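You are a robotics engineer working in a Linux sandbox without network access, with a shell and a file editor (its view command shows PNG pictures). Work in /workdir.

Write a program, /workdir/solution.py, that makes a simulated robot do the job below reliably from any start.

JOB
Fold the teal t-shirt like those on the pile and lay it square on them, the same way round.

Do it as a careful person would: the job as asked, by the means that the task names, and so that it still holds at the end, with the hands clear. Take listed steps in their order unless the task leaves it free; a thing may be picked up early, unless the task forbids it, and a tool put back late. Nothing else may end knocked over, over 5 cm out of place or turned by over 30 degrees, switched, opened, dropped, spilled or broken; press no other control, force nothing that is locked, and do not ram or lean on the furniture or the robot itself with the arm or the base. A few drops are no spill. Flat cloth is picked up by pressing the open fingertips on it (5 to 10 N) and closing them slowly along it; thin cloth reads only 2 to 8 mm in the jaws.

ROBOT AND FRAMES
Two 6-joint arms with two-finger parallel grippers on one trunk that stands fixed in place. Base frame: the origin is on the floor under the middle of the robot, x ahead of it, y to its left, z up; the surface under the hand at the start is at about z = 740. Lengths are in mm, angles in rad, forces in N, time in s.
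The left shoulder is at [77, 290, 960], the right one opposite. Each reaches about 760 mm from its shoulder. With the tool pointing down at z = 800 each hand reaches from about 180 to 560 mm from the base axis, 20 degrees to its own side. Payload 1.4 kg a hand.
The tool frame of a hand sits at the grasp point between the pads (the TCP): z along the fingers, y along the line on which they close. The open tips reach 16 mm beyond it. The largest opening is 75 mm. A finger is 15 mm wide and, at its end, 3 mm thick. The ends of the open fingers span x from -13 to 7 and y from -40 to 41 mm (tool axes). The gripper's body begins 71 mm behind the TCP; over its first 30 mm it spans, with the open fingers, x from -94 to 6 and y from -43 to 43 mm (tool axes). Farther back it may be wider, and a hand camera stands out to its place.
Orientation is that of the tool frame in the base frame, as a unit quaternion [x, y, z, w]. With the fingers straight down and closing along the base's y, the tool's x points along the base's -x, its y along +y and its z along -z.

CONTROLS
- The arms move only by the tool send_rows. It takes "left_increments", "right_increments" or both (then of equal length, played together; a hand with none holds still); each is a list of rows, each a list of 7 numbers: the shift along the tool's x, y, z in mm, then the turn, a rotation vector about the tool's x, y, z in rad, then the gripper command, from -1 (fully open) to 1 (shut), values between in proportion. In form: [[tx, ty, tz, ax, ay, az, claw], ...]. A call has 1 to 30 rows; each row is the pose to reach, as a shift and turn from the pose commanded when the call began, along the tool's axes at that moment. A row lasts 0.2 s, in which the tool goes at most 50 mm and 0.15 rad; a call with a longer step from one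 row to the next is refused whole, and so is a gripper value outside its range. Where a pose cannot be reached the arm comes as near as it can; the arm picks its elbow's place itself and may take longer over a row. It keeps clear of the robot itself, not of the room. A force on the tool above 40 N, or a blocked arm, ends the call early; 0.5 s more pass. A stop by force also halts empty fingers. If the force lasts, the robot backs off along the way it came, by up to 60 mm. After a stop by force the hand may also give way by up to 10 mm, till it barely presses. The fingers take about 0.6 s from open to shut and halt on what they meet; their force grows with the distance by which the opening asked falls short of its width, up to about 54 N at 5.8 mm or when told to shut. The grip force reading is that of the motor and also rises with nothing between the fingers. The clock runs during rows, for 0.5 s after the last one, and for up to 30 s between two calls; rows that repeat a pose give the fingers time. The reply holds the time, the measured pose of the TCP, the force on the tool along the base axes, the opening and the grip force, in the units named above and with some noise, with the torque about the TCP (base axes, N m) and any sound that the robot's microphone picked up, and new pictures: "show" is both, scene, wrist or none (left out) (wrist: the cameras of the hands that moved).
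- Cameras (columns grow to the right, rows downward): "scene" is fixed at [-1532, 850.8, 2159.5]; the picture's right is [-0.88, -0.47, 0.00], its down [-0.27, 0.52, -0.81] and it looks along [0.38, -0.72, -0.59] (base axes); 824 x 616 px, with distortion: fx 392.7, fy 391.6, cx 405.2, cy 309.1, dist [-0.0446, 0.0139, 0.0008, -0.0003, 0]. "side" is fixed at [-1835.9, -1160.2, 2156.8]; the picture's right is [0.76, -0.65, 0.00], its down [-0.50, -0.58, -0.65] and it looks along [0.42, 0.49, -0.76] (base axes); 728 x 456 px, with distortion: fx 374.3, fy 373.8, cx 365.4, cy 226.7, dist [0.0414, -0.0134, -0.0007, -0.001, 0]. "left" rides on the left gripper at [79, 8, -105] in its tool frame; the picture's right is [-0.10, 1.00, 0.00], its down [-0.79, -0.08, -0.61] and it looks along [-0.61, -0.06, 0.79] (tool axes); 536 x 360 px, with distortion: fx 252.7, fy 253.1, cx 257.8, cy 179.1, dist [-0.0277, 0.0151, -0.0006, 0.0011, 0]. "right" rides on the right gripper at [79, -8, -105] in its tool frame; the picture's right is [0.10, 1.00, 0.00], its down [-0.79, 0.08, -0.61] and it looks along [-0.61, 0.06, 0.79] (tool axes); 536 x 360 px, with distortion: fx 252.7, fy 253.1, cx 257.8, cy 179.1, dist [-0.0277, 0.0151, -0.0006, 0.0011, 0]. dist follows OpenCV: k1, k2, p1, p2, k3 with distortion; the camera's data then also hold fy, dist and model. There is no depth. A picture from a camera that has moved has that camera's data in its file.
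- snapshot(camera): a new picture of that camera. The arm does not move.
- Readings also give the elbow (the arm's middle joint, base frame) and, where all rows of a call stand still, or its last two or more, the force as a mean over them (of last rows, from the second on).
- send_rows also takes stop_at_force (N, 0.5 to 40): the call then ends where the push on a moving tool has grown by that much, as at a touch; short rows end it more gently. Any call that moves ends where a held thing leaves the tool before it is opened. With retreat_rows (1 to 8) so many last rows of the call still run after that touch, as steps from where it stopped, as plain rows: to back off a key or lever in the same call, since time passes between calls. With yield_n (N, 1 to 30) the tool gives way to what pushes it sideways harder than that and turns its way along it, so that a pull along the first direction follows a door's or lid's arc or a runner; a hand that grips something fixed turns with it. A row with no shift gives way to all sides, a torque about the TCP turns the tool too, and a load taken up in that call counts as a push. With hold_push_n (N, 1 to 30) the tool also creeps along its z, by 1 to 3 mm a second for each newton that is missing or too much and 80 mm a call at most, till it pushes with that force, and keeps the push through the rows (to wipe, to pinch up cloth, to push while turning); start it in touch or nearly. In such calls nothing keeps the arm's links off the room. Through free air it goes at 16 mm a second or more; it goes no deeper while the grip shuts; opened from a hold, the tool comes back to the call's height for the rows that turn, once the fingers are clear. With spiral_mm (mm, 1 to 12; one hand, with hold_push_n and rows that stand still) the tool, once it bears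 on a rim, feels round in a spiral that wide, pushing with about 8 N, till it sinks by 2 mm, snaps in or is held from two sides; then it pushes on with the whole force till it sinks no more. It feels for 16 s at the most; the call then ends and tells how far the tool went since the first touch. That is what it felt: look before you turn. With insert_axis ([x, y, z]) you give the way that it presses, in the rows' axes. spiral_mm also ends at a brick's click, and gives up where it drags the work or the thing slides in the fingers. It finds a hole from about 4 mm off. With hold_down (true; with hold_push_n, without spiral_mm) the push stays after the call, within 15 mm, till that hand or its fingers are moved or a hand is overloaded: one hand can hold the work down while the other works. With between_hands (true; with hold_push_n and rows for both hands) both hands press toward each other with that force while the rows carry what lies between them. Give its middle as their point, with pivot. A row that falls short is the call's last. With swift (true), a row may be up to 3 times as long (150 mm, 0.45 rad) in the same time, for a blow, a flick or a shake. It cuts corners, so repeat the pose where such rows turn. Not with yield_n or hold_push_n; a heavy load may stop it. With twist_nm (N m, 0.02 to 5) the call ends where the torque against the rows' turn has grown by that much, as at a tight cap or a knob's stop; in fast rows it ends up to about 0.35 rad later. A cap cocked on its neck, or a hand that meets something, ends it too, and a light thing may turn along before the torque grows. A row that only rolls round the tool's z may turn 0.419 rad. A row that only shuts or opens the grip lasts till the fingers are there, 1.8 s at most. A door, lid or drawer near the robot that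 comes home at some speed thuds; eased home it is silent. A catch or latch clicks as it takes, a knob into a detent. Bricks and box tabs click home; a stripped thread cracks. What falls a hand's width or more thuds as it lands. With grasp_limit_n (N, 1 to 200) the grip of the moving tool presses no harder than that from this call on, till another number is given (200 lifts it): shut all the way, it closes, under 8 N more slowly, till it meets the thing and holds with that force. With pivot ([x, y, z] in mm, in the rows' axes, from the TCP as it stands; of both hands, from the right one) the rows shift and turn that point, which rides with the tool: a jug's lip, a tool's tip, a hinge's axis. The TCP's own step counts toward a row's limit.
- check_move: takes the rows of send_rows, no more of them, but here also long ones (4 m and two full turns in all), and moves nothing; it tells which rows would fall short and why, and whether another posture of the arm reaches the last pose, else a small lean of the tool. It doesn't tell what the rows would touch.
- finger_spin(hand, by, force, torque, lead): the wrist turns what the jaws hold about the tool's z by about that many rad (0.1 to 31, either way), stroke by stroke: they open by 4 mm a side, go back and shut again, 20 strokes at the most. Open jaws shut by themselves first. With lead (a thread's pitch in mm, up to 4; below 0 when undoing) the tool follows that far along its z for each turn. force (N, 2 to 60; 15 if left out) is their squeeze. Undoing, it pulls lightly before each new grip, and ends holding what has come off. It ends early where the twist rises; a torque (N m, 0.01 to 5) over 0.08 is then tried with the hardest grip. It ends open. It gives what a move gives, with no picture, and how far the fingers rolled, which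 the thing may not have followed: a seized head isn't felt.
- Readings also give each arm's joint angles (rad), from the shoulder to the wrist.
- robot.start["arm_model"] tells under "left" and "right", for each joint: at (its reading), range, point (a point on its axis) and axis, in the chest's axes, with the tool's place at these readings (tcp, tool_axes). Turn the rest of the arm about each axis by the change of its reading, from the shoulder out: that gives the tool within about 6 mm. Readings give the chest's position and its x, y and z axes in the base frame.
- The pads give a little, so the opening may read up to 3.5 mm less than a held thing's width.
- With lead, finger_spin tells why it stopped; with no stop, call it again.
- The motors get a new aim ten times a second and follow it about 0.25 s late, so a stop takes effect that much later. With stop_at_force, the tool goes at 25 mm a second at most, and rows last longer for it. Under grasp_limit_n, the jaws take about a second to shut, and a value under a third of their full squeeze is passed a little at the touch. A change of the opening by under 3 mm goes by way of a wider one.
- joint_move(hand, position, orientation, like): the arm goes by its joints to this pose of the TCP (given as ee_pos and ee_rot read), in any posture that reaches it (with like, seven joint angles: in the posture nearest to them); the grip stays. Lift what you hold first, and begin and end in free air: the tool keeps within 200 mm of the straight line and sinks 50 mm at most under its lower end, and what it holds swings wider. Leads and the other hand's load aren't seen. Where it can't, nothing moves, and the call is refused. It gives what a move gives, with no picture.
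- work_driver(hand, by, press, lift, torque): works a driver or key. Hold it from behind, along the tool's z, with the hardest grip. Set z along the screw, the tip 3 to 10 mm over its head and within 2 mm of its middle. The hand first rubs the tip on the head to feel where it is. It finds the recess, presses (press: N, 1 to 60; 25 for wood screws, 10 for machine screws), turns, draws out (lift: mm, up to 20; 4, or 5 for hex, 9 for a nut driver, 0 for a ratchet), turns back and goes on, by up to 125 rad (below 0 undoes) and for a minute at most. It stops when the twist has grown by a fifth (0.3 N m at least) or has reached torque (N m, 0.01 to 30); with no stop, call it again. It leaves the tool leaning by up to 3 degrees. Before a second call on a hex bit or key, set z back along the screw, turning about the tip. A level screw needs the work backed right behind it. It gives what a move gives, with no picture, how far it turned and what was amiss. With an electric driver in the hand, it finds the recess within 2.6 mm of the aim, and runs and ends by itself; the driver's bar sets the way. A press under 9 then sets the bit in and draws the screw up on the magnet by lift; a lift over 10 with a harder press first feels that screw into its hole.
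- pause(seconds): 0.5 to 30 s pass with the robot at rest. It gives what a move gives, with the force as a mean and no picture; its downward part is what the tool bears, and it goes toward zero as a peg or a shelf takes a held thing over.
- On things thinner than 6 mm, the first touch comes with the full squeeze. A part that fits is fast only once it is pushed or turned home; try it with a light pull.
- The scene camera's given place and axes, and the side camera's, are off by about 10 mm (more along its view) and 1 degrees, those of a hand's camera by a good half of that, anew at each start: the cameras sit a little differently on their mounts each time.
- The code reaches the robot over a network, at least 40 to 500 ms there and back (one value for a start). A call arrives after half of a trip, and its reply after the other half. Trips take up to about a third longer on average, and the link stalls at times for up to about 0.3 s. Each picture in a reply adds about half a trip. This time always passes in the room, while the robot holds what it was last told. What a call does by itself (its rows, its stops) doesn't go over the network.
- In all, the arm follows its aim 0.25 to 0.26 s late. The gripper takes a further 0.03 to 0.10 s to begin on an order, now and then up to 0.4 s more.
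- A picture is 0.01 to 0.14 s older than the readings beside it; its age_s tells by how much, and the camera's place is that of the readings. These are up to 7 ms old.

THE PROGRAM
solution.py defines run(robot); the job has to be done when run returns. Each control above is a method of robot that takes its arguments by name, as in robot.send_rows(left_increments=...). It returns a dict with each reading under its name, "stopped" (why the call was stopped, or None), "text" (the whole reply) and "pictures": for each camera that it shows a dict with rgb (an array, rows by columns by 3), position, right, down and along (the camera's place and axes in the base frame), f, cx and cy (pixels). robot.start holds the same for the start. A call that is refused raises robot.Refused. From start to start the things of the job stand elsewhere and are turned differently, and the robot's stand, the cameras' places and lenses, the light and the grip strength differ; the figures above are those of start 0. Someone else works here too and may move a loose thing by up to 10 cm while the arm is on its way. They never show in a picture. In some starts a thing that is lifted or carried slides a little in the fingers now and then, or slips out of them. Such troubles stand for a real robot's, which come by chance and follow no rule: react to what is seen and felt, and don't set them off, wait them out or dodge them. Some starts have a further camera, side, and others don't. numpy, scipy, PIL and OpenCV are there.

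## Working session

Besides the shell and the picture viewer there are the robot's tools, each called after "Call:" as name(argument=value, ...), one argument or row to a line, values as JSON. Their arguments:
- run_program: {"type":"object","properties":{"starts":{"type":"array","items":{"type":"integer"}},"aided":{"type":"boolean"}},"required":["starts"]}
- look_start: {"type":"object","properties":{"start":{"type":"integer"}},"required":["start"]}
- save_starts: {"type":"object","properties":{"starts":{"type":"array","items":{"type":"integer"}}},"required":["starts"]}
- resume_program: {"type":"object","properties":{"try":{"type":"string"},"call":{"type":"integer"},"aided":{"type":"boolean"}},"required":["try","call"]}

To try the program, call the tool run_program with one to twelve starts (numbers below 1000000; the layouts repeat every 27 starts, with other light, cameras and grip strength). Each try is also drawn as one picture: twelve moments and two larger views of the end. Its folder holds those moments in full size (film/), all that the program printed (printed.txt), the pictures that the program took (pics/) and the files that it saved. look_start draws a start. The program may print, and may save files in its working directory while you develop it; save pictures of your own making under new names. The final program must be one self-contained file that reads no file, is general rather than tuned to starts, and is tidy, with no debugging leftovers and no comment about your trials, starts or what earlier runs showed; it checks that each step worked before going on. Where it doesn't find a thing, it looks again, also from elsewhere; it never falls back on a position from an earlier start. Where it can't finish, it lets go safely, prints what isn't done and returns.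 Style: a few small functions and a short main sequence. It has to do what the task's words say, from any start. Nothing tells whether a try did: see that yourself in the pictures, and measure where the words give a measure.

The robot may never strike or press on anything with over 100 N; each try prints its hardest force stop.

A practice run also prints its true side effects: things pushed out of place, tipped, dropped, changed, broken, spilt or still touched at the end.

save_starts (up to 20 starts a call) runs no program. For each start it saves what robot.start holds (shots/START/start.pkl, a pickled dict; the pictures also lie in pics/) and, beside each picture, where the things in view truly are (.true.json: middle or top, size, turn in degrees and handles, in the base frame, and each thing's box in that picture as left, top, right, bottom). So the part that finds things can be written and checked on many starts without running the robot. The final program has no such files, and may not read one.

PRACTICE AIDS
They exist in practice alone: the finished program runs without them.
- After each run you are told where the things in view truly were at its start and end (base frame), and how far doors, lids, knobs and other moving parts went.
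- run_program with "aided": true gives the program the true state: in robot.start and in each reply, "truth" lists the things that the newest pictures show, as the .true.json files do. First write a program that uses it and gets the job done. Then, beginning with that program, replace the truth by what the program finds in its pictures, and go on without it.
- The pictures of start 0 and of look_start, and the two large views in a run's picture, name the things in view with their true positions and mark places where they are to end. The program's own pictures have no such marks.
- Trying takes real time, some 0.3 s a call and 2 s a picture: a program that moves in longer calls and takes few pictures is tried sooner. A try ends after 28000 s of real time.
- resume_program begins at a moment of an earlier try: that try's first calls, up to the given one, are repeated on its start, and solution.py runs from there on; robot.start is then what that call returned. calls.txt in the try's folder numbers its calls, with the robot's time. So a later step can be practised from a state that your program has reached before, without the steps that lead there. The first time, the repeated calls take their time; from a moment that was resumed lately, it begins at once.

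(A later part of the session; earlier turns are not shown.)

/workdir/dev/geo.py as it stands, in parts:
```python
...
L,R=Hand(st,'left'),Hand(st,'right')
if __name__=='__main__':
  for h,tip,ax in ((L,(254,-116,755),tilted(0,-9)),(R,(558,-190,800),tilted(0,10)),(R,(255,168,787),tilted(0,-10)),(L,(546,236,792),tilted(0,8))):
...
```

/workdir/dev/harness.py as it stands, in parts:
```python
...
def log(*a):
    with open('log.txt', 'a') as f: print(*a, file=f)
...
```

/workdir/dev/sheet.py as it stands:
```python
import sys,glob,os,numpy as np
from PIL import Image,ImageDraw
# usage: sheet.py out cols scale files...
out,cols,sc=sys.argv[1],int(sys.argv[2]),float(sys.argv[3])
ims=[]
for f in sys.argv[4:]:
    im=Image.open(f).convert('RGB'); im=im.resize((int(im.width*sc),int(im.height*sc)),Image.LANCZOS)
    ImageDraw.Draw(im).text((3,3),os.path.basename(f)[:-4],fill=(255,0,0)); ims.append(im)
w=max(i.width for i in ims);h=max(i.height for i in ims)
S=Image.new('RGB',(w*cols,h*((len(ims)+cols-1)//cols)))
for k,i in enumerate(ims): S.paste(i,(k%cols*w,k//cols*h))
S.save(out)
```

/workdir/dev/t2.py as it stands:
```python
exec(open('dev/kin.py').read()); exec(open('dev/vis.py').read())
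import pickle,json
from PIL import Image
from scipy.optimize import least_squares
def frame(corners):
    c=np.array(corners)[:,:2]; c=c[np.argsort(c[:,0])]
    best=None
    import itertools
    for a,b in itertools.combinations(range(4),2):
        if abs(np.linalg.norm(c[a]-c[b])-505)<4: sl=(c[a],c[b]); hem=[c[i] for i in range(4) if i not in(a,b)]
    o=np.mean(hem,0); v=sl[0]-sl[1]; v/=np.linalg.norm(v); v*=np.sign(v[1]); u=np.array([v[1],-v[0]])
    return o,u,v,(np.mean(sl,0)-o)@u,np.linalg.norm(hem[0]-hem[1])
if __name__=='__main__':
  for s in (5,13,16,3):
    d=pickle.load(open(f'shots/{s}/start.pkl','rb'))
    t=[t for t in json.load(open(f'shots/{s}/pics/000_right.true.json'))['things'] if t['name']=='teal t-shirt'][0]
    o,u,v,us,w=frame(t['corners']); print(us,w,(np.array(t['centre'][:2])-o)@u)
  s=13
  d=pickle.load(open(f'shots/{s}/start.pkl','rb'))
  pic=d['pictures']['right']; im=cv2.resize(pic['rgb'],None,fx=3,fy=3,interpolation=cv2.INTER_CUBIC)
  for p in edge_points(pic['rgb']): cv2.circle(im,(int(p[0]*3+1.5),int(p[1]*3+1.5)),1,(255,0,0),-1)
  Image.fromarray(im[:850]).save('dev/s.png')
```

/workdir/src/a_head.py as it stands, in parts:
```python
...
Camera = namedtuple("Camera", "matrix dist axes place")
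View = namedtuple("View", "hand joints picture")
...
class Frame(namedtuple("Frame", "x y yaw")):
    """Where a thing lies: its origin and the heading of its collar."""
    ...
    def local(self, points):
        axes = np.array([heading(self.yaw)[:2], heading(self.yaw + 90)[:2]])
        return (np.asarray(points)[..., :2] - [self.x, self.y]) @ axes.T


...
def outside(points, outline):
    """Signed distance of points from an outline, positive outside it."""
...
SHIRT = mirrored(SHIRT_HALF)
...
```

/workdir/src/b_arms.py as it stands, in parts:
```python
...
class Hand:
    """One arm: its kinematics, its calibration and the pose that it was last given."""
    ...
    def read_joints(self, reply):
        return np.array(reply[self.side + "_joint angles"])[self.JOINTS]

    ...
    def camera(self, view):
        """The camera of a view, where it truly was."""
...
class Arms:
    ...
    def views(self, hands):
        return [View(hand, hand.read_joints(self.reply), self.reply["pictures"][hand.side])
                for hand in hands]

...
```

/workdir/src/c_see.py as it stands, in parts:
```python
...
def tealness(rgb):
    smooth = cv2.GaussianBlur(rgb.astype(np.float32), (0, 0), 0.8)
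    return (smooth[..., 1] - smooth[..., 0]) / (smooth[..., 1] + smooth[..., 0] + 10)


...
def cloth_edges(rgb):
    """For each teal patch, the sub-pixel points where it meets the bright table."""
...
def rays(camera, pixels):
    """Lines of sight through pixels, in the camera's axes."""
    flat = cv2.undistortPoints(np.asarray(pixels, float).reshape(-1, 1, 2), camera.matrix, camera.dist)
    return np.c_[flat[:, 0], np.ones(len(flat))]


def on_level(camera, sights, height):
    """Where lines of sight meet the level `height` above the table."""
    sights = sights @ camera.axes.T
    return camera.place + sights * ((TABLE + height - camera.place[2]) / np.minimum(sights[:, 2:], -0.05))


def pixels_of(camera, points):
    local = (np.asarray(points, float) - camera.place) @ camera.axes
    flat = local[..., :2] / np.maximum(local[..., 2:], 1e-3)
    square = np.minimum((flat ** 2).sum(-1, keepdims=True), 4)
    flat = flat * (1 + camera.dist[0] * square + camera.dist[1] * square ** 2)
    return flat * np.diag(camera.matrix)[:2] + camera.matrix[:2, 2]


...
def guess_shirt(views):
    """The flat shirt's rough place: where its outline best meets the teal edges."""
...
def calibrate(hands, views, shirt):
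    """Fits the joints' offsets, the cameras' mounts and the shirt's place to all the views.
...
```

```bash
cd /workdir; cat > dev/brief.sh <<'EOF'
#!/bin/bash
for d in "$@"; do echo "== $d"; grep -E "^shirt|edge |refit|^strip|reach|^<run|Error|toler|leant|stopped|^!" $d/log.txt | sed -E 's/F\[[^]]*\]//g; s/approached as far as the arm can//' | cut -c1-260; done
EOF
chmod +x dev/brief.sh; dev/brief.sh runs/015*
cat > dev/top.py <<'EOF'
import sys,pickle,glob,os
exec(open('/workdir/src/a_head.py').read()); exec(open('/workdir/src/c_see.py').read())
def top(files,h=5,box=(120,740,-560,400),px=1.5):
    X,Y=np.meshgrid(np.arange(box[1],box[0],-px),np.arange(box[3],box[2],-px),indexing='ij'); P=np.dstack([X,Y,X*0+740+h])
    acc=np.zeros(X.shape+(3,)); W=np.zeros(X.shape)+1e-12
    for f in files:
        cam,rgb,side=pickle.load(open(f,'rb')); cam=Camera(*cam)
        uv=pixels_of(cam,P).astype(np.float32)
        grey=((tealness(rgb)<0.07)&(rgb.max(2)<115)).astype(np.uint8); grey=cv2.dilate(cv2.morphologyEx(grey,cv2.MORPH_OPEN,np.ones((5,5))),np.ones((7,7)))
        ok=cv2.remap((1-grey).astype(np.float32),uv[...,0],uv[...,1],cv2.INTER_NEAREST)*(((P-cam.place)@cam.axes[:,2])>20)
        w=(ok+1e-7*cv2.remap(np.ones(grey.shape,np.float32),uv[...,0],uv[...,1],cv2.INTER_NEAREST))*(300/np.linalg.norm(P-cam.place,axis=2))**20
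        acc+=cv2.remap(rgb,uv[...,0],uv[...,1],cv2.INTER_CUBIC)*w[...,None]; W+=w
    im=(255*(acc/W[...,None]/255)**0.8).astype(np.uint8)
    for x in range(200,740,100):
        for y in range(-600,400,100): cv2.drawMarker(im,(int((box[3]-y)/px),int((box[1]-x)/px)),(255,0,0),cv2.MARKER_CROSS,5)
    return im
if __name__=='__main__':
    # top.py height x0,x1,y0,y1 px cols glob...
    h=float(sys.argv[1]); box=tuple(map(float,sys.argv[2].split(','))); px=float(sys.argv[3]); cols=int(sys.argv[4]); ims=[]
    for g in sys.argv[5:]:
        f=sorted(glob.glob(g))
        if not f: continue
        im=top(f,h,box,px); cv2.putText(im,g.split('/')[1].split('start')[1]+' '+g.split('*')[-1][:6],(3,12),0,0.45,(255,0,0)); ims.append(im)
    while len(ims)%cols: ims.append(ims[0]*0)
    cv2.imwrite('/workdir/dev/t.png',np.vstack([np.hstack(ims[i:i+cols]) for i in range(0,len(ims),cols)])[...,::-1])
EOF
python3 dev/top.py 8 170,720,-180,150 1.1 5 "runs/015_start"{0,27,54,3}"/*fold2_?.pkl" "runs/015_start54/*fold3_?.pkl"
```

```text
== runs/015_start0
shirt [194.2  71.8  -7.2] 0.6619905465517737
refit [207.4 -14.3   0.5] [ 1.8  6.6 11.5]
    edge left [164. 166. 166. 167. 168. 168. 169. 190.   0.   0.   0. 167.  70.]
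    edge right [ 96. 100. 104. 105. 105. 103. 102. 101. 102. 105. 106. 104.  70.]
    edge left [90. 90. 91. 92. 93. 93. 93. 94. 93. 92. 88. 86. 71.]
    edge right [ 93.  98. 101. 102. 103. 104. 105. 104. 106. 109. 109. 108.  72.]
strip [196.1 -21.9   0.9 196.7  11.5] [ 3.3  8.8 13.4]
[36] send_rows t=95.9 real 3 l:[223.2, 44.2, 796.9]  w44.5 r:[224.7, -88.9, 774.9]  w44.7 left hand out of reach, : row 4 (row 4: the arm would meet the robot's body; short by 21.0 mm and 0.0 rad)
    raise Trouble(self.reply["stopped"] or "a hand could not get where it had to")
<run_path>.Trouble: a hand could not get where it had to
== runs/015_start13
shirt [183.   23.5   8.9] 0.5848940512668037
refit [198.2 -31.8   5.2] [ 1.2  5.4 16.5]
    edge left [166. 166. 167. 167. 168. 168. 168. 190.   0.   0.   0. 171.  74.]
    edge right [ 77.  89.  93.  94.  94.  94.  94.  95.  98. 104. 108. 111.  77.]
[31] send_rows t=84.1 real 68 l:[526.8, -12.2, 809.3]  w1.6 r:[235.7, 14.0, 782.2]  w2.7 left hand out of reach, : row 15 (row 15: the arm would meet the other arm; short by 8.0 mm and 0.0 rad)
    raise Trouble(self.reply["stopped"] or "a hand could not get where it had to")
<run_path>.Trouble: a hand could not get where it had to
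== runs/015_start18
shirt [154.   32.    1.2] 0.9273682532994718
[9] send_rows t=31.0 real 6 l:[215.6, -126.4, 762.2]  w44.6 left hand out of reach, : row 3 (row 3: the arm would meet the robot's body; short by 7.0 mm and 0.0 rad)
    raise Trouble(self.reply["stopped"] or "a hand could not get where it had to")
<run_path>.Trouble: a hand could not get where it had to
== runs/015_start19
shirt [205.5  46.9  19.7] 0.6058435867091305
refit [207.9 -22.    2.2] [ 1.7  7.7 17.8]
    edge left [166. 166. 167. 167. 168. 168. 168. 189.   0.   0.   0. 169.  73.]
    edge right [190.  95.  95.  91.  91.  91.  90.  89.  89.  91.  92.  93.  79.]
[31] send_rows t=84.3 real 73 l:[534.7, -6.7, 826.9]  w2.6 r:[243.8, 27.5, 783.9]  w3.2 left hand out of reach, : row 12 (row 12: the arm would meet the other arm; short by 8.0 mm and 0.017 rad)
    raise Trouble(self.reply["stopped"] or "a hand could not get where it had to")
<run_path>.Trouble: a hand could not get where it had to
== runs/015_start24
shirt [263.5 187.4  -9.1] 0.6339986371420314
[13] send_rows t=41.5 real 24 r:[552.5, -80.8, 793.7]  w44.9 stops so far: 1, the hardest at 40 N stopped in row 5 (right hand): the force on the tool passed its limit at 40 N (the readings are from after the stop); the commanded pose is now the measured one
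    raise Trouble(self.reply["stopped"] or "a hand could not get where it had to")
<run_path>.Trouble: stopped in row 5 (right hand): the force on the tool passed its limit at 40 N (the readings are from after the stop); the commanded pose is now the measured one
== runs/015_start27
shirt [190.   72.1  -7.7] 0.9864829522604421
refit [203.4 -12.8   0.6] [ 1.7  8.9 18.5]
    edge left [164. 166. 167. 167. 168. 168. 169. 190.   0.   0.   0. 169.  74.]
    edge right [ 93.  94.  97. 101. 103. 106. 107. 107. 107.   0.   0. 109.  75.]
    edge left [93. 94. 95. 96. 95. 95. 95. 94. 93. 92. 92. 89. 70.]
    edge right [ 85.  88.  95.  99. 102. 104. 106. 106.   0.   0.   0. 113.  72.]
strip [192.1 -14.4  -0.3 197.3   9.4] [ 2.5  9.5 16.5]
[36] send_rows t=105.7 real 2 l:[228.5, 53.6, 799.4]  w60.0 r:[230.8, -74.7, 801.0]  w59.9 left hand out of reach, : row 3 (row 3: the arm would meet the robot's body; short by 3.0 mm and 0.0 rad)
    raise Trouble(self.reply["stopped"] or "a hand could not get where it had to")
<run_path>.Trouble: a hand could not get where it had to
== runs/015_start3
shirt [256.5  86.    5.5] 0.47159365412476073
refit [219.7 -17.2   1.8] [0.8 4.6 9.7]
    edge left [167. 167. 167. 167. 167. 167. 167. 189.   0.   0.   0. 172.  72.]
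    edge right [101. 101.  99.  98.  97.  96.  95.  94.  94.  96.  96.  95.  74.]
    edge left [97. 98. 98. 97. 96. 95. 94. 94. 94. 95. 96. 96. 66.]
    edge right [95. 95. 95. 95. 95. 95. 94. 92. 91. 90. 90. 86. 64.]
strip [206.8 -17.3   2.  189.6   8.6] [2.1 6.7 9.9]
[36] send_rows t=100.3 real 3 l:[220.0, 61.1, 770.3]  w45.0 r:[226.4, -95.4, 770.3]  w44.9 left hand out of reach, : row 4 (row 4: the arm would meet the robot's body; short by 5.0 mm and 0.0 rad)
    raise Trouble(self.reply["stopped"] or "a hand could not get where it had to")
<run_path>.Trouble: a hand could not get where it had to
== runs/015_start54
shirt [193.1  71.2  -7.5] 0.7840833222679078
refit [211.6 -13.9   1.5] [ 1.6  7.6 16.4]
    edge left [166. 166. 167. 167. 168. 167. 167. 189.   0.   0.   0. 168.  68.]
    edge right [ 98. 103. 104. 106. 105. 103. 103. 102. 103.   0.   0. 107.  71.]
    edge left [92. 92. 94. 94. 96. 97. 98. 98. 97. 96.  0. 89. 62.]
    edge right [ 94.  97.  98. 100. 101. 101. 102. 101. 104.   0. 107. 106.  67.]
strip [197.7 -15.2   1.1 197.9   9. ] [ 2.4  8.9 12.1]
    edge left [  0.   0.   0.   0.   0.   0.  95. 103. 103. 103. 102.  98.  93.]
    edge right [  0.   0.   0.   0.   0.   0.  94.  99.   0.   0. 100.   0.  95.]
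strip [203.3 -27.4   2.1 221.9 220.1] [ 3.2 11.9 24.8]
```

View /workdir/dev/t.png

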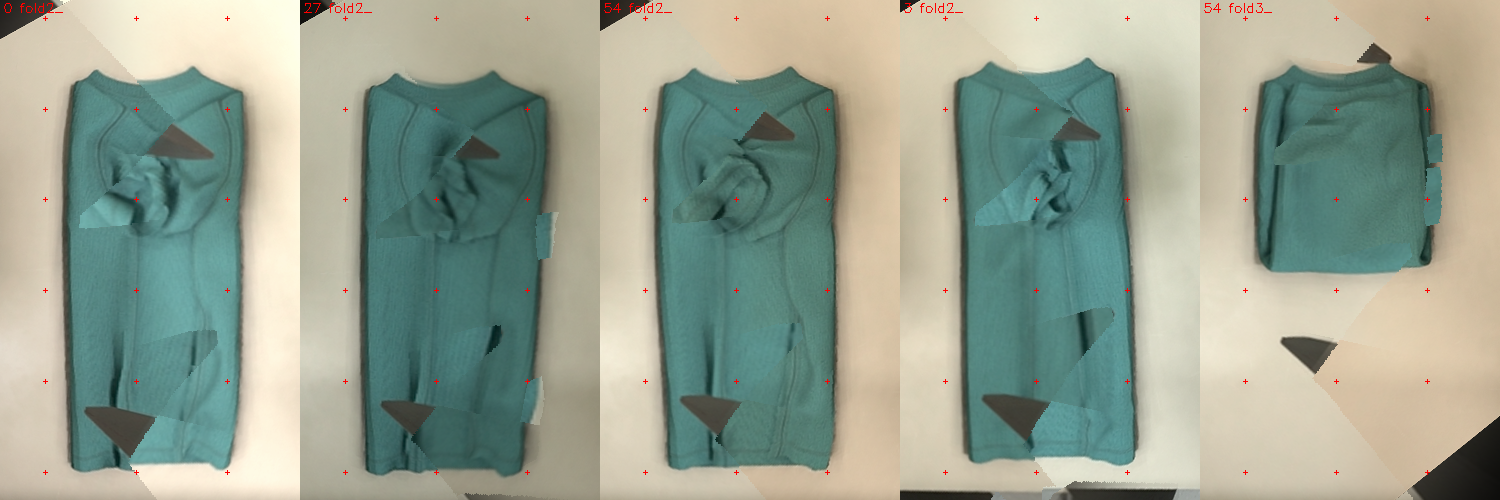

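```bash
cd /workdir; tail -n 22 runs/015_start24/log.txt | head -n 12 | cut -c1-250; echo; grep -A28 "MARK fold2" runs/015_start54/log.txt | cut -c1-250; grep -h -E "^    (press|pinch) " runs/015_start{3,13,19}/log.txt | cut -c1-200;  python3 dev/sheet.py dev/s.png 5 0.7 runs/015_start54/v*half*.png runs/015_start54/v*fold3*.png runs/015_start54/v*pile*.png runs/015_start24/v*hem*.png
```

```text
[8] send_rows t=29.8 real 1 l:[269.6, 37.8, 776.1] F[-0.7, 0.5, 0.7] w44.7
    apart (377, np.float64(1.9), np.float64(0.5))
[9] send_rows t=31.4 real 4 l:[272.2, 33.9, 760.8] F[0.2, 2.6, 10.3] w44.5
    press l aim [267.   32.4 729. ] err [-2.7 -1.7 17. ] rot [-0.4  0.4  0.1] r aim [ 430. -400.  920.] err [-2.2  1.5 -3.5] rot [0.2 0.6 0.2]
[10] send_rows t=33.7 real 18 l:[277.4, 45.9, 759.6] F[0.4, -3.7, 7.4] w2.0
    pinch l aim [270.5  54.6 729. ] err [ -1.9 -12.9  16.1] rot [-2.4  0.4  0.3] r aim [ 430. -400.  920.] err [-1.7  1.3 -3.6] rot [0.2 0.5 0.3]
[11] send_rows t=36.2 real 28 l:[279.2, 76.0, 760.6] F[-0.1, -1.1, 2.1] w1.9
[12] send_rows t=39.4 real 35 r:[555.7, -79.6, 918.5] F[-3.5, -0.3, -0.8] w45.1
[13] send_rows t=41.5 real 24 r:[552.5, -80.8, 793.7] F[-12.3, -4.5, 5.3] w44.9 stops so far: 1, the hardest at 40 N stopped in row 5 (right hand): the force on the tool passed its limit at 40 N (the readings are from after the stop); the commanded p
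^^^^^^^^^^^^^^^^^^^^^^^^^^^^^^^^^^^^^^^^^^^
  File "solution.py", line 492, in pinch
    arms.move({h: [raised(p, 45), raised(p, 22)] for h, (p, _) in spots.items()}); clearance(arms)

MARK fold2 call 34
[35] send_rows t=106.9 real 2 l:[283.8, 78.7, 843.9] F[1.5, -1.2, -1.3] w45.0 r:[290.0, -103.9, 846.0] F[0.9, 1.9, -0.8] w44.5
[36] send_rows t=108.6 real 3 l:[220.9, 57.7, 773.0] F[0.9, 0.3, 1.4] w45.0 r:[228.5, -80.1, 776.2] F[0.1, -1.5, 0.3] w44.5
    apart (119, np.float64(5.9), np.float64(5.9))
[37] send_rows t=110.4 real 19 l:[236.5, 37.9, 759.9] F[-3.1, 4.7, 19.8] w44.6 r:[245.2, -61.8, 763.7] F[-4.1, -5.4, 23.0] w44.4
    press l aim [219.   47.3 729. ] err [  8.8 -10.2  14.4] rot [-2.4 -1.9  0.5] r aim [221.5 -76.7 729. ] err [ 8.5  9.3 15.4] rot [ 2.2 -1.6 -0.6]
[38] send_rows t=113.6 real 43 l:[257.5, 34.1, 760.8] F[-3.3, 5.2, 14.5] w7.0 r:[269.1, -58.2, 764.4] F[-5.1, -6.6, 20.6] w4.5
    pinch l aim [241.5  47.7 729. ] err [  6.5 -15.6  16. ] rot [-3.7 -0.4  0. ] r aim [244.  -76.3 729. ] err [ 8.8 13.9 16.5] rot [ 3.1 -0.9 -0.1]
[39] send_rows t=118.1 real 47 l:[453.9, 57.8, 908.4] F[-3.3, 0.8, -1.0] w6.0 r:[461.0, -76.1, 912.3] F[-3.1, -0.9, 0.4] w4.2
    up l aim [440.2  51.7 892.2] err [ 3.4 -1.  -0.4] rot [-0.2 -0.6  0.1] r aim [442.7 -72.3 892.2] err [3.1 0.5 0. ] rot [ 0.2 -1.  -0.3]
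[40] send_rows t=121.9 real 47 l:[589.8, 61.4, 789.4] F[1.2, -1.1, 1.0] w6.0 r:[596.4, -73.8, 795.9] F[-3.0, -1.1, 3.7] w4.2
    over l aim [584.4  54.6 774. ] err [-2.9 -5.4  0. ] rot [-0.9  0.4 -0.6] r aim [586.9 -69.4 774. ] err [-2.3  3.9  3.7] rot [1.3 0.3 0.4]
[41] send_rows t=124.4 real 30 l:[588.1, 64.8, 788.4] F[2.4, -1.1, 0.9] w24.2 r:[596.1, -74.6, 797.8] F[-3.7, -1.8, 0.0] w24.1
[42] send_rows t=125.8 real 12 l:[597.4, 64.4, 826.9] F[0.8, -0.1, -1.4] w24.2 r:[593.8, -78.2, 842.4] F[3.5, 1.5, 0.8] w24.1
[43] send_rows t=128.6 real 12 l:[460.8, 166.2, 943.3] F[3.5, -0.9, 1.9] w75.1 r:[548.5, -183.9, 942.6] F[4.1, 1.3, 0.0] w74.6
    truth {'centre': [533.0, -7.0, 752.0], 'corners': [[442.0, -108.0, 745.0], [637.0, -100.0, 744.0], [639.0, 91.0, 749.0], [436.0, 88.0, 764.0]], 'top_z': 779.0}
    edge left [  0.   0.   0.   0.   0.   0.  95. 103. 103. 103. 102.  98.  93.]
    edge right [  0.   0.   0.   0.   0.   0.  94.  99.   0.   0. 100.   0.  95.]
strip [203.3 -27.4   2.1 221.9 220.1] [ 3.2 11.9 24.8]
MARK fold3 call 43
    press l aim [299.1 -63.1 729. ] err [-2.  -2.  19.5] rot [-0.5  0.2 -0.1] r aim [ 430. -400.  920.] err [-1.7  0.8 -1.7] rot [-0.   0.1  0. ]
    pinch l aim [296.9 -40.7 729. ] err [  1.  -16.5  18.8] rot [-3.6 -0.4  0.1] r aim [ 430. -400.  920.] err [-2.3  0.5 -2.1] rot [ 0.   0.3 -0.1]
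    press l aim [296.7 -38.7 754. ] err [-1.2  1.8  0.7] rot [0.2 0.5 0.4] r aim [ 602.1 -111.   729. ] err [ 3.6  3.4 20.4] rot [ 0.4 -1.4  0.6]
    pinch l aim [296.7 -38.7 754. ] err [-0.9  1.5  0.8] rot [0.1 0.4 0.4] r aim [600.  -88.6 729. ] err [11.9 -3.3 18.7] rot [ 0.5 -2.3 -0.7]
    press l aim [430. 400. 920.] err [-2.9  1.2  2. ] rot [0.4 0.4 0.2] r aim [242.9 136.  729. ] err [-2.2  1.  16.8] rot [ 0.5 -0.1  0.4]
    pinch l aim [430. 400. 920.] err [-2.9  1.2  2. ] rot [0.4 0.4 0.2] r aim [243.6 113.6 729. ] err [-1.8 11.9 18.2] rot [ 2.8  0.7 -0.4]
    press l aim [537.4 222.2 729. ] err [-2.  -1.1 17.7] rot [ 0.1  0.1 -0. ] r aim [243.7 111.6 754. ] err [-0.6 -4.8 -1.4] rot [-1.1  0.3 -0.3]
    pinch l aim [538.1 199.7 729. ] err [ 0.7  6.7 16.7] rot [-0.  -0.3  0.3] r aim [243.7 111.6 754. ] err [-0.3 -4.5 -1.3] rot [-1.   0.3 -0.3]
    press l aim [ 234.1 -122.9  729. ] err [-4.9 -1.8 20.4] rot [-0.4  0.7 -0.2] r aim [ 430. -400.  920.] err [ 2.  -0.  -0.5] rot [-0.  -0.6  0.1]
    pinch l aim [ 230.7 -100.6  729. ] err [ -0.7 -18.2  19.8] rot [-3.8  0.5  0.5] r aim [ 430. -400.  920.] err [ 2.  -0.  -0.5] rot [-0.  -0.6  0.1]
    press l aim [230.4 -98.7 754. ] err [-2.1  0.8  4.1] rot [-0.3  0.3 -0.2] r aim [ 539.4 -153.2  729. ] err [-6.1  2.2 13.2] rot [0.  1.  0.5]
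    pinch l aim [230.4 -98.7 754. ] err [-2.1  0.8  4.1] rot [-0.3  0.3 -0.2] r aim [ 536. -131.  729.] err [ 4.5 -3.  12.7] rot [-0.1 -0.7 -0. ]
    press l aim [430. 400. 920.] err [-2.6  4.2  1. ] rot [0.4 0.3 0. ] r aim [212.2 122.6 729. ] err [-4.4  2.7 18. ] rot [0.4 0.7 0.2]
    pinch l aim [430. 400. 920.] err [-2.1  4.4  1.4] rot [0.4 0.2 0. ] r aim [214.3 100.2 729. ] err [-4.4  9.8 17.7] rot [ 2.2  1.3 -0.5]
    press l aim [501.  226.2 729. ] err [-0.1 -3.2 17. ] rot [-0.1 -0.2 -0.3] r aim [214.4  98.2 754. ] err [-2.9 -3.4  1. ] rot [-0.2  1.  -0.4]
    pinch l aim [503.1 203.8 729. ] err [ 0.6  5.7 15.5] rot [-0.  -0.1 -0.1] r aim [214.4  98.2 754. ] err [-3.4 -4.1  0.6] rot [-0.3  1.  -0.4]
    press l aim [283.3 -87.2 729. ] err [-4.6 -0.9 14.1] rot [-0.1  0.4 -0.3] r aim [ 430. -400.  920.] err [-0.5  0.6 -0.7] rot [0.3 0.2 0.3]
    pinch l aim [275.7 -66.  729. ] err [  2.8 -14.6  13.9] rot [-3.4 -0.2  0.4] r aim [ 430. -400.  920.] err [-0.   0.5 -0.3] rot [0.2 0.  0.3]
    press l aim [275.  -64.2 754. ] err [-1.1  2.5  1.8] rot [-0.1  0.6  0.2] r aim [588.9 -59.7 729. ] err [ 3.1  3.3 20. ] rot [ 0.8 -1.4  0.3]
    pinch l aim [275.  -64.2 754. ] err [-1.1  2.5  1.8] rot [-0.1  0.6  0.2] r aim [581.3 -38.5 729. ] err [13.6 -3.3 18.5] rot [ 0.3 -2.6 -0.7]
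    press l aim [430. 400. 920.] err [-1.9  4.4  0.5] rot [0.7 0.3 0.3] r aim [230.1 131.5 729. ] err [-3.3  1.8 16.2] rot [0.3 0.  0.1]
    pinch l aim [430. 400. 920.] err [-1.4  4.5  0.9] rot [0.7 0.2 0.3] r aim [231. 109. 729.] err [-2.9 12.9 18.7] rot [ 3.1  0.8 -0.2]
    press l aim [524.  219.7 729. ] err [-8.8 -0.3  9.5] rot [ 0.2  2.1 -0.1] r aim [231.1 107.  754. ] err [-2.6 -3.4 -1. ] rot [-0.5  0.5 -0.2]
    pinch l aim [524.9 197.2 729. ] err [-2.3  3.4  9.5] rot [0.1 0.4 0.1] r aim [231.1 107.  754. ] err [-2.6 -3.4 -1. ] rot [-0.5  0.5 -0.2]
```

View /workdir/dev/s.png

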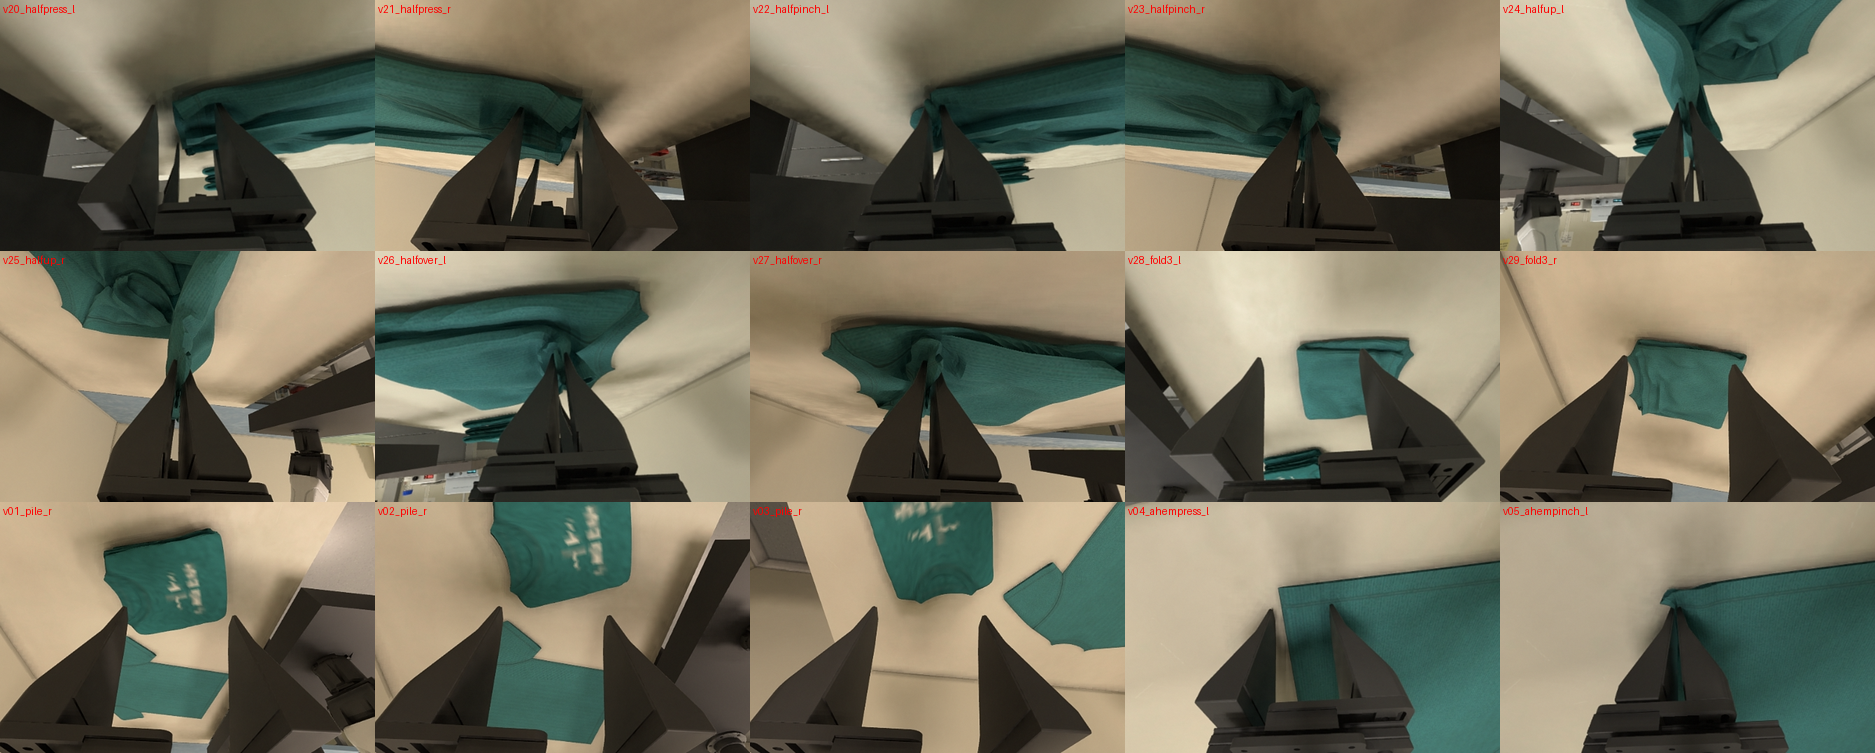

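```bash
cd /workdir; cat dev/t8.py; ls runs/006_start0 runs/007_start0 runs/015_start0/pics | head -50; grep -A14 -m1 "ahem\|\[10\]" runs/015_start0/log.txt | cut -c1-220; grep truth runs/015_start{0,3,13,19}/log.txt
```

```text
import pickle,time,sys
for f in 'a_head b_arms c_see'.split(): exec(open(f'src/{f}.py').read())
exec(open('dev/t2.py').read().split("from scipy.optimize import least_squares")[1].split("if __name__")[0])
np.set_printoptions(linewidth=200,suppress=True)
for s in (0,27,54,3,16,21):
    st=pickle.load(open(f'runs/006_start{s}/start.pkl','rb'))
    hands=[Hand(st,'left'),Hand(st,'right')]; views=[]
    for h,o in zip(hands,(13,0)):
        for i in (0,6,5,8):
            r=pickle.load(open(f'runs/006_start{s}/cal{i+o:02d}.pkl','rb')); views.append(View(h,h.read_joints(r),r['pictures'][h.side]))
    t=time.time(); g=guess_shirt(views); t1=time.time()-t
    sh,m=calibrate(hands,views,g)
    o,u,v,_,_=frame([t for t in r['truth'] if t['name']=='teal t-shirt'][0]['corners'])
    print(s,np.round(g),np.round(sh,1),'true',o,np.degrees(np.arctan2(u[1],u[0])).round(1),'miss %.2f'%m,'%.1f %.1f'%(t1,time.time()-t))
    for h in hands: print('    ',np.degrees(h.offset).round(1),h.mount[3:].round(0))
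runs/006_start0:
cal00.pkl
cal01.pkl
cal02.pkl
cal03.pkl
cal04.pkl
cal05.pkl
cal06.pkl
cal07.pkl
cal08.pkl
cal09.pkl
cal10.pkl
cal11.pkl
cal12.pkl
cal13.pkl
cal14.pkl
cal15.pkl
cal16.pkl
cal17.pkl
cal18.pkl
cal19.pkl
cal20.pkl
cal21.pkl
cal22.pkl
cal23.pkl
cal24.pkl
cal25.pkl
calls.txt
film
film.png
pics
printed.txt
solution.py
start.pkl

runs/007_start0:
calls.txt
film
film.png
log.txt
mark_slid.pkl
pics
printed.txt
solution.py
v01_press_l.pkl
v01_press_l.png
v02_press_r.pkl
v02_press_r.png
v03_slid_l.pkl
v03_slid_l.png
[10] send_rows t=31.9 real 17 l:[216.5, -76.3, 759.3] F[0.6, -5.5, 4.8] w2.1
    pinch l aim [210.5 -61.3 729. ] err [ -4. -10.  14.] rot [-1.9  1.   0.1] r aim [ 430. -400.  920.] err [ 0.5 -0.1 -0.4] rot [-0.1 -0.1 -0.4]
[11] send_rows t=34.3 real 30 l:[221.1, -48.5, 765.7] F[1.5, -1.8, -0.5] w2.1
[12] send_rows t=36.4 real 26 r:[501.2, -197.4, 909.5] F[-4.3, -0.3, -1.2] w44.8
[13] send_rows t=38.0 real 19 r:[498.0, -196.1, 780.5] F[-1.0, -0.9, 1.2] w44.8
    apart (281, np.float64(2.9), np.float64(5.8))
[14] send_rows t=39.4 real 18 r:[501.8, -196.3, 759.1] F[-0.5, -0.4, 8.6] w44.8
    press l aim [210.7 -59.3 754. ] err [-0.7  3.2 -2.4] rot [0.7 0.2 0.3] r aim [ 488.  -196.4  729. ] err [-2.1  2.1 12. ] rot [0.1 0.4 0.1]
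[15] send_rows t=41.5 real 33 r:[507.8, -178.7, 758.2] F[-3.6, -2.3, 3.0] w2.0
    pinch l aim [210.7 -59.3 754. ] err [-1.3  3.8 -2.7] rot [0.8 0.2 0.3] r aim [ 490.8 -174.1  729. ] err [ 1.9 -2.7 11.3] rot [ 0.1 -0.2 -0.2]
[16] send_rows t=44.1 real 26 l:[265.8, -148.7, 780.6] F[-1.6, 2.8, 0.2] w2.1 r:[568.5, -224.9, 814.5] F[-3.7, -0.5, -0.6] w2.0
    dragged l aim [ 257.8 -156.6  764.7] err [-1.9  0.4  1.1] rot [-0.1  0.2 -0.4] r aim [ 550.  -226.   791.5] err [7.7 3.5 3.5] rot [ 0.7 -1.6 -0.8]
    apart (217, np.float64(2.9), np.float64(1.2))
[17] send_rows t=48.8 real 42 l:[266.1, -64.4, 771.3] F[0.3, -1.5, 0.7] w2.1 r:[561.1, 2.9, 784.2] F[-1.1, -2.0, 1.5] w2.0
    over l aim [257.8 -73.  758. ] err [-2.3  1.7 -1.9] rot [ 0.6 -0.  -0.2] r aim [551.    4.6 758.1] err [ 2.4 -1.   5.6] rot [ 0.3 -0.5 -0.5]
runs/015_start0/log.txt:    truth {'centre': [437.0, 44.0, 742.0], 'corners': [[523.0, -219.0, 743.0], [579.0, 282.0, 743.0], [225.0, 235.0, 742.0], [189.0, -96.0, 742.0]], 'top_z': 749.0}
runs/015_start0/log.txt:    truth {'centre': [452.0, 13.0, 744.0], 'corners': [[235.0, -113.0, 747.0], [634.0, -115.0, 743.0], [562.0, 244.0, 742.0], [216.0, 146.0, 742.0]], 'top_z': 766.0}
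runs/015_start0/log.txt:    truth {'centre': [447.0, -18.0, 747.0], 'corners': [[221.0, -106.0, 746.0], [633.0, -115.0, 745.0], [642.0, 76.0, 749.0], [215.0, 69.0, 743.0]], 'top_z': 781.0}
runs/015_start3/log.txt:    truth {'centre': [488.0, 110.0, 742.0], 'corners': [[275.0, -79.0, 742.0], [628.0, -129.0, 743.0], [576.0, 373.0, 743.0], [241.0, 252.0, 742.0]], 'top_z': 750.0}
runs/015_start3/log.txt:    truth {'centre': [450.0, 16.0, 745.0], 'corners': [[227.0, -116.0, 750.0], [642.0, -94.0, 742.0], [565.0, 242.0, 742.0], [217.0, 146.0, 742.0]], 'top_z': 780.0}
runs/015_start3/log.txt:    truth {'centre': [446.0, -10.0, 748.0], 'corners': [[219.0, -110.0, 752.0], [643.0, -83.0, 742.0], [634.0, 89.0, 745.0], [217.0, 72.0, 743.0]], 'top_z': 777.0}
runs/015_start13/log.txt:    truth {'centre': [424.0, 61.0, 742.0], 'corners': [[222.0, -141.0, 742.0], [578.0, -169.0, 743.0], [497.0, 329.0, 743.0], [169.0, 188.0, 742.0]], 'top_z': 749.0}
runs/015_start13/log.txt:    truth {'centre': [441.0, 16.0, 745.0], 'corners': [[233.0, -109.0, 758.0], [629.0, -108.0, 745.0], [534.0, 251.0, 742.0], [196.0, 130.0, 742.0]], 'top_z': 774.0}
runs/015_start19/log.txt:    truth {'centre': [438.0, 126.0, 742.0], 'corners': [[271.0, -106.0, 742.0], [627.0, -77.0, 743.0], [467.0, 402.0, 743.0], [165.0, 210.0, 742.0]], 'top_z': 748.0}
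runs/015_start19/log.txt:    truth {'centre': [454.0, 20.0, 744.0], 'corners': [[230.0, -104.0, 742.0], [638.0, -106.0, 750.0], [569.0, 244.0, 742.0], [221.0, 152.0, 742.0]], 'top_z': 768.0}
```

```bash
cd /workdir; cat > dev/t9.py <<'EOF'
import pickle,glob,re,sys
for f in 'a_head b_arms c_see'.split(): exec(open(f'src/{f}.py').read())
np.set_printoptions(linewidth=200,suppress=True,precision=1)
for d in sorted(glob.glob(sys.argv[1])):
    m=re.search(r'shirt \[(.*?)\]',open(d+'/log.txt').read()); sh=Frame(*map(float,m.group(1).split()))
    for f in sorted(glob.glob(d+'/v*_ahempress*.pkl')+glob.glob(d+'/v*_acuffpress*.pkl')):
        cam,rgb,side=pickle.load(open(f,'rb')); cam=Camera(*cam)
        w=np.vstack([on_level(cam,rays(cam,p),3) for p in cloth_edges(rgb)]); w=w[(np.linalg.norm(w-cam.place,axis=1)<260)&(outside(sh.local(w),SHIRT)<40)]
        r=least_squares(lambda x: outside(sh.local(w)-x,SHIRT),[0,0],loss='cauchy',f_scale=3)
        print(f,len(w),r.x,np.percentile(abs(r.fun),[50,90]))
EOF
python3 dev/t9.py "runs/015*"
cat > dev/t10.py <<'EOF'
exec(open('dev/t8.py').read().split("for s in")[0])
import matplotlib; matplotlib.use('Agg'); import matplotlib.pyplot as plt
fig,ax=plt.subplots(1,3,figsize=(19,7))
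for a,s in zip(ax,(0,3,21)):
    st=pickle.load(open(f'runs/006_start{s}/start.pkl','rb'))
    hands=[Hand(st,'left'),Hand(st,'right')]; views=[]
    for h,o in zip(hands,(13,0)):
        for i in (0,6,5,8):
            r=pickle.load(open(f'runs/006_start{s}/cal{i+o:02d}.pkl','rb')); views.append(View(h,h.read_joints(r),r['pictures'][h.side]))
    sh,m=calibrate(hands,views,guess_shirt(views)); print(sh,m)
    for v in views:
        c=v.hand.camera(v); p=sh.local(np.vstack([on_level(c,rays(c,p),3) for p in cloth_edges(v.picture['rgb'])])); a.plot(-p[:,1],p[:,0],'.',ms=1.5)
    a.plot(-SHIRT[:,1],SHIRT[:,0],'k-',lw=.5); a.axis('equal'); a.axis([-270,270,-20,470]); a.grid()
plt.tight_layout(); plt.savefig('dev/s.png')
EOF
python3 dev/t10.py
```

```text
runs/015_start0/v04_ahempress_l.pkl 442 [ 7.7 -0.3] [0.1 0.2]
runs/015_start0/v06_acuffpress_r.pkl 258 [-7.8  4.9] [2.  5.7]
runs/015_start13/v04_ahempress_l.pkl 417 [ 7.5 -1.8] [0.2 0.4]
runs/015_start13/v06_acuffpress_r.pkl 358 [-0.8  5.6] [0.9 4.5]
runs/015_start19/v04_ahempress_l.pkl 454 [-11.8  -0.5] [0.1 0.2]
runs/015_start19/v06_acuffpress_r.pkl 315 [-4.9  3.5] [2.4 8.1]
runs/015_start24/v04_ahempress_l.pkl 396 [ 4.2 -3.4] [0.1 0.2]
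runs/015_start27/v04_ahempress_l.pkl 350 [ 9.8 -0.9] [0.1 0.3]
runs/015_start27/v06_acuffpress_r.pkl 321 [-7.8 12.5] [2.1 8.4]
runs/015_start3/v04_ahempress_l.pkl 441 [ 6.2 -1.1] [0.1 0.2]
runs/015_start3/v06_acuffpress_r.pkl 277 [-4.6  3.2] [1.6 5.2]
runs/015_start54/v04_ahempress_l.pkl 402 [ 7.2 -0.8] [0.2 0.3]
runs/015_start54/v06_acuffpress_r.pkl 292 [-7.3  6.5] [2.1 5.9]Traceback (most recent call last):
  File "/workdir/dev/t10.py", line 2, in <module>
    import matplotlib; matplotlib.use('Agg'); import matplotlib.pyplot as plt
    ^^^^^^^^^^^^^^^^^
ModuleNotFoundError: No module named 'matplotlib'
```

View /workdir/dev/s.png

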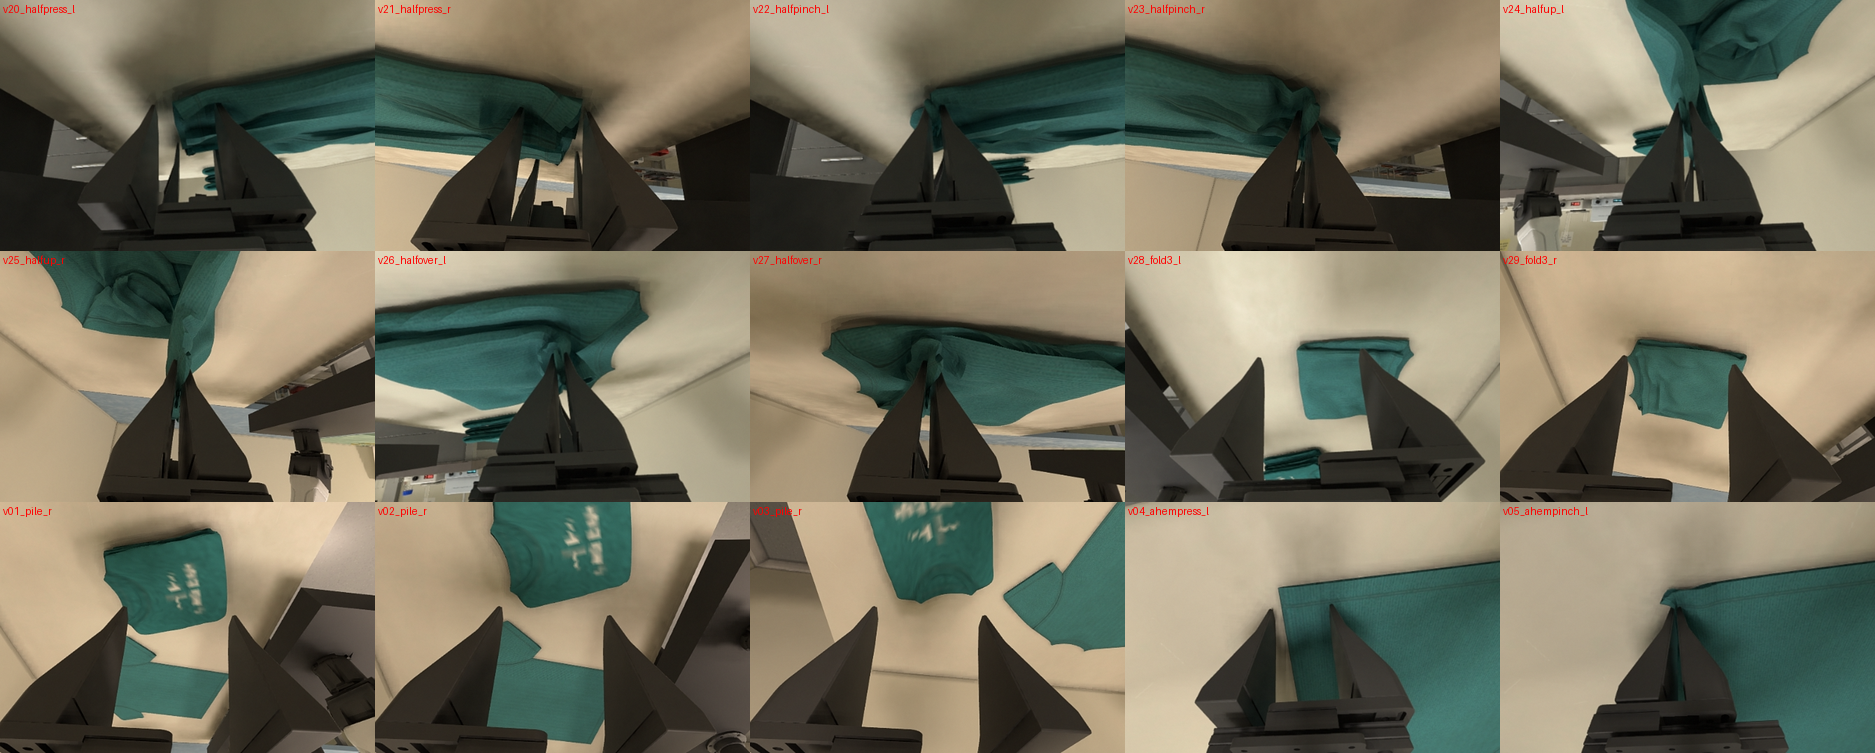

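```bash
cd /workdir; cat > dev/t10.py <<'EOF'
exec(open('dev/t8.py').read().split("for s in")[0])
ims=[]
for s in (0,3):
    st=pickle.load(open(f'runs/006_start{s}/start.pkl','rb'))
    hands=[Hand(st,'left'),Hand(st,'right')]; views=[]
    for h,o in zip(hands,(13,0)):
        for i in (0,6,5,8):
            r=pickle.load(open(f'runs/006_start{s}/cal{i+o:02d}.pkl','rb')); views.append(View(h,h.read_joints(r),r['pictures'][h.side]))
    sh,m=calibrate(hands,views,guess_shirt(views)); print(sh,m)
    im=np.full((900,1000,3),255,np.uint8); P=lambda p:np.c_[500-1.8*p[:,1],860-1.8*p[:,0]].astype(int)
    cv2.polylines(im,[P(SHIRT)],True,(0,0,0))
    for k,v in enumerate(views):
        c=v.hand.camera(v); p=sh.local(np.vstack([on_level(c,rays(c,p),3) for p in cloth_edges(v.picture['rgb'])]))
        for q in P(p): cv2.circle(im,tuple(map(int,q)),0,[(255,0,0),(0,160,0),(0,0,255),(0,180,220)][k%4])
    ims.append(im)
cv2.imwrite('dev/s.png',np.hstack(ims))
EOF
python3 dev/t10.py
```

```text
Frame(x=np.float64(200.64416932001726), y=np.float64(68.48574938911266), yaw=np.float64(-6.949027391680993)) 0.7233524995266867
Frame(x=np.float64(260.51229998602753), y=np.float64(84.94462727546167), yaw=np.float64(5.303839388422955)) 0.41462713061672196
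```

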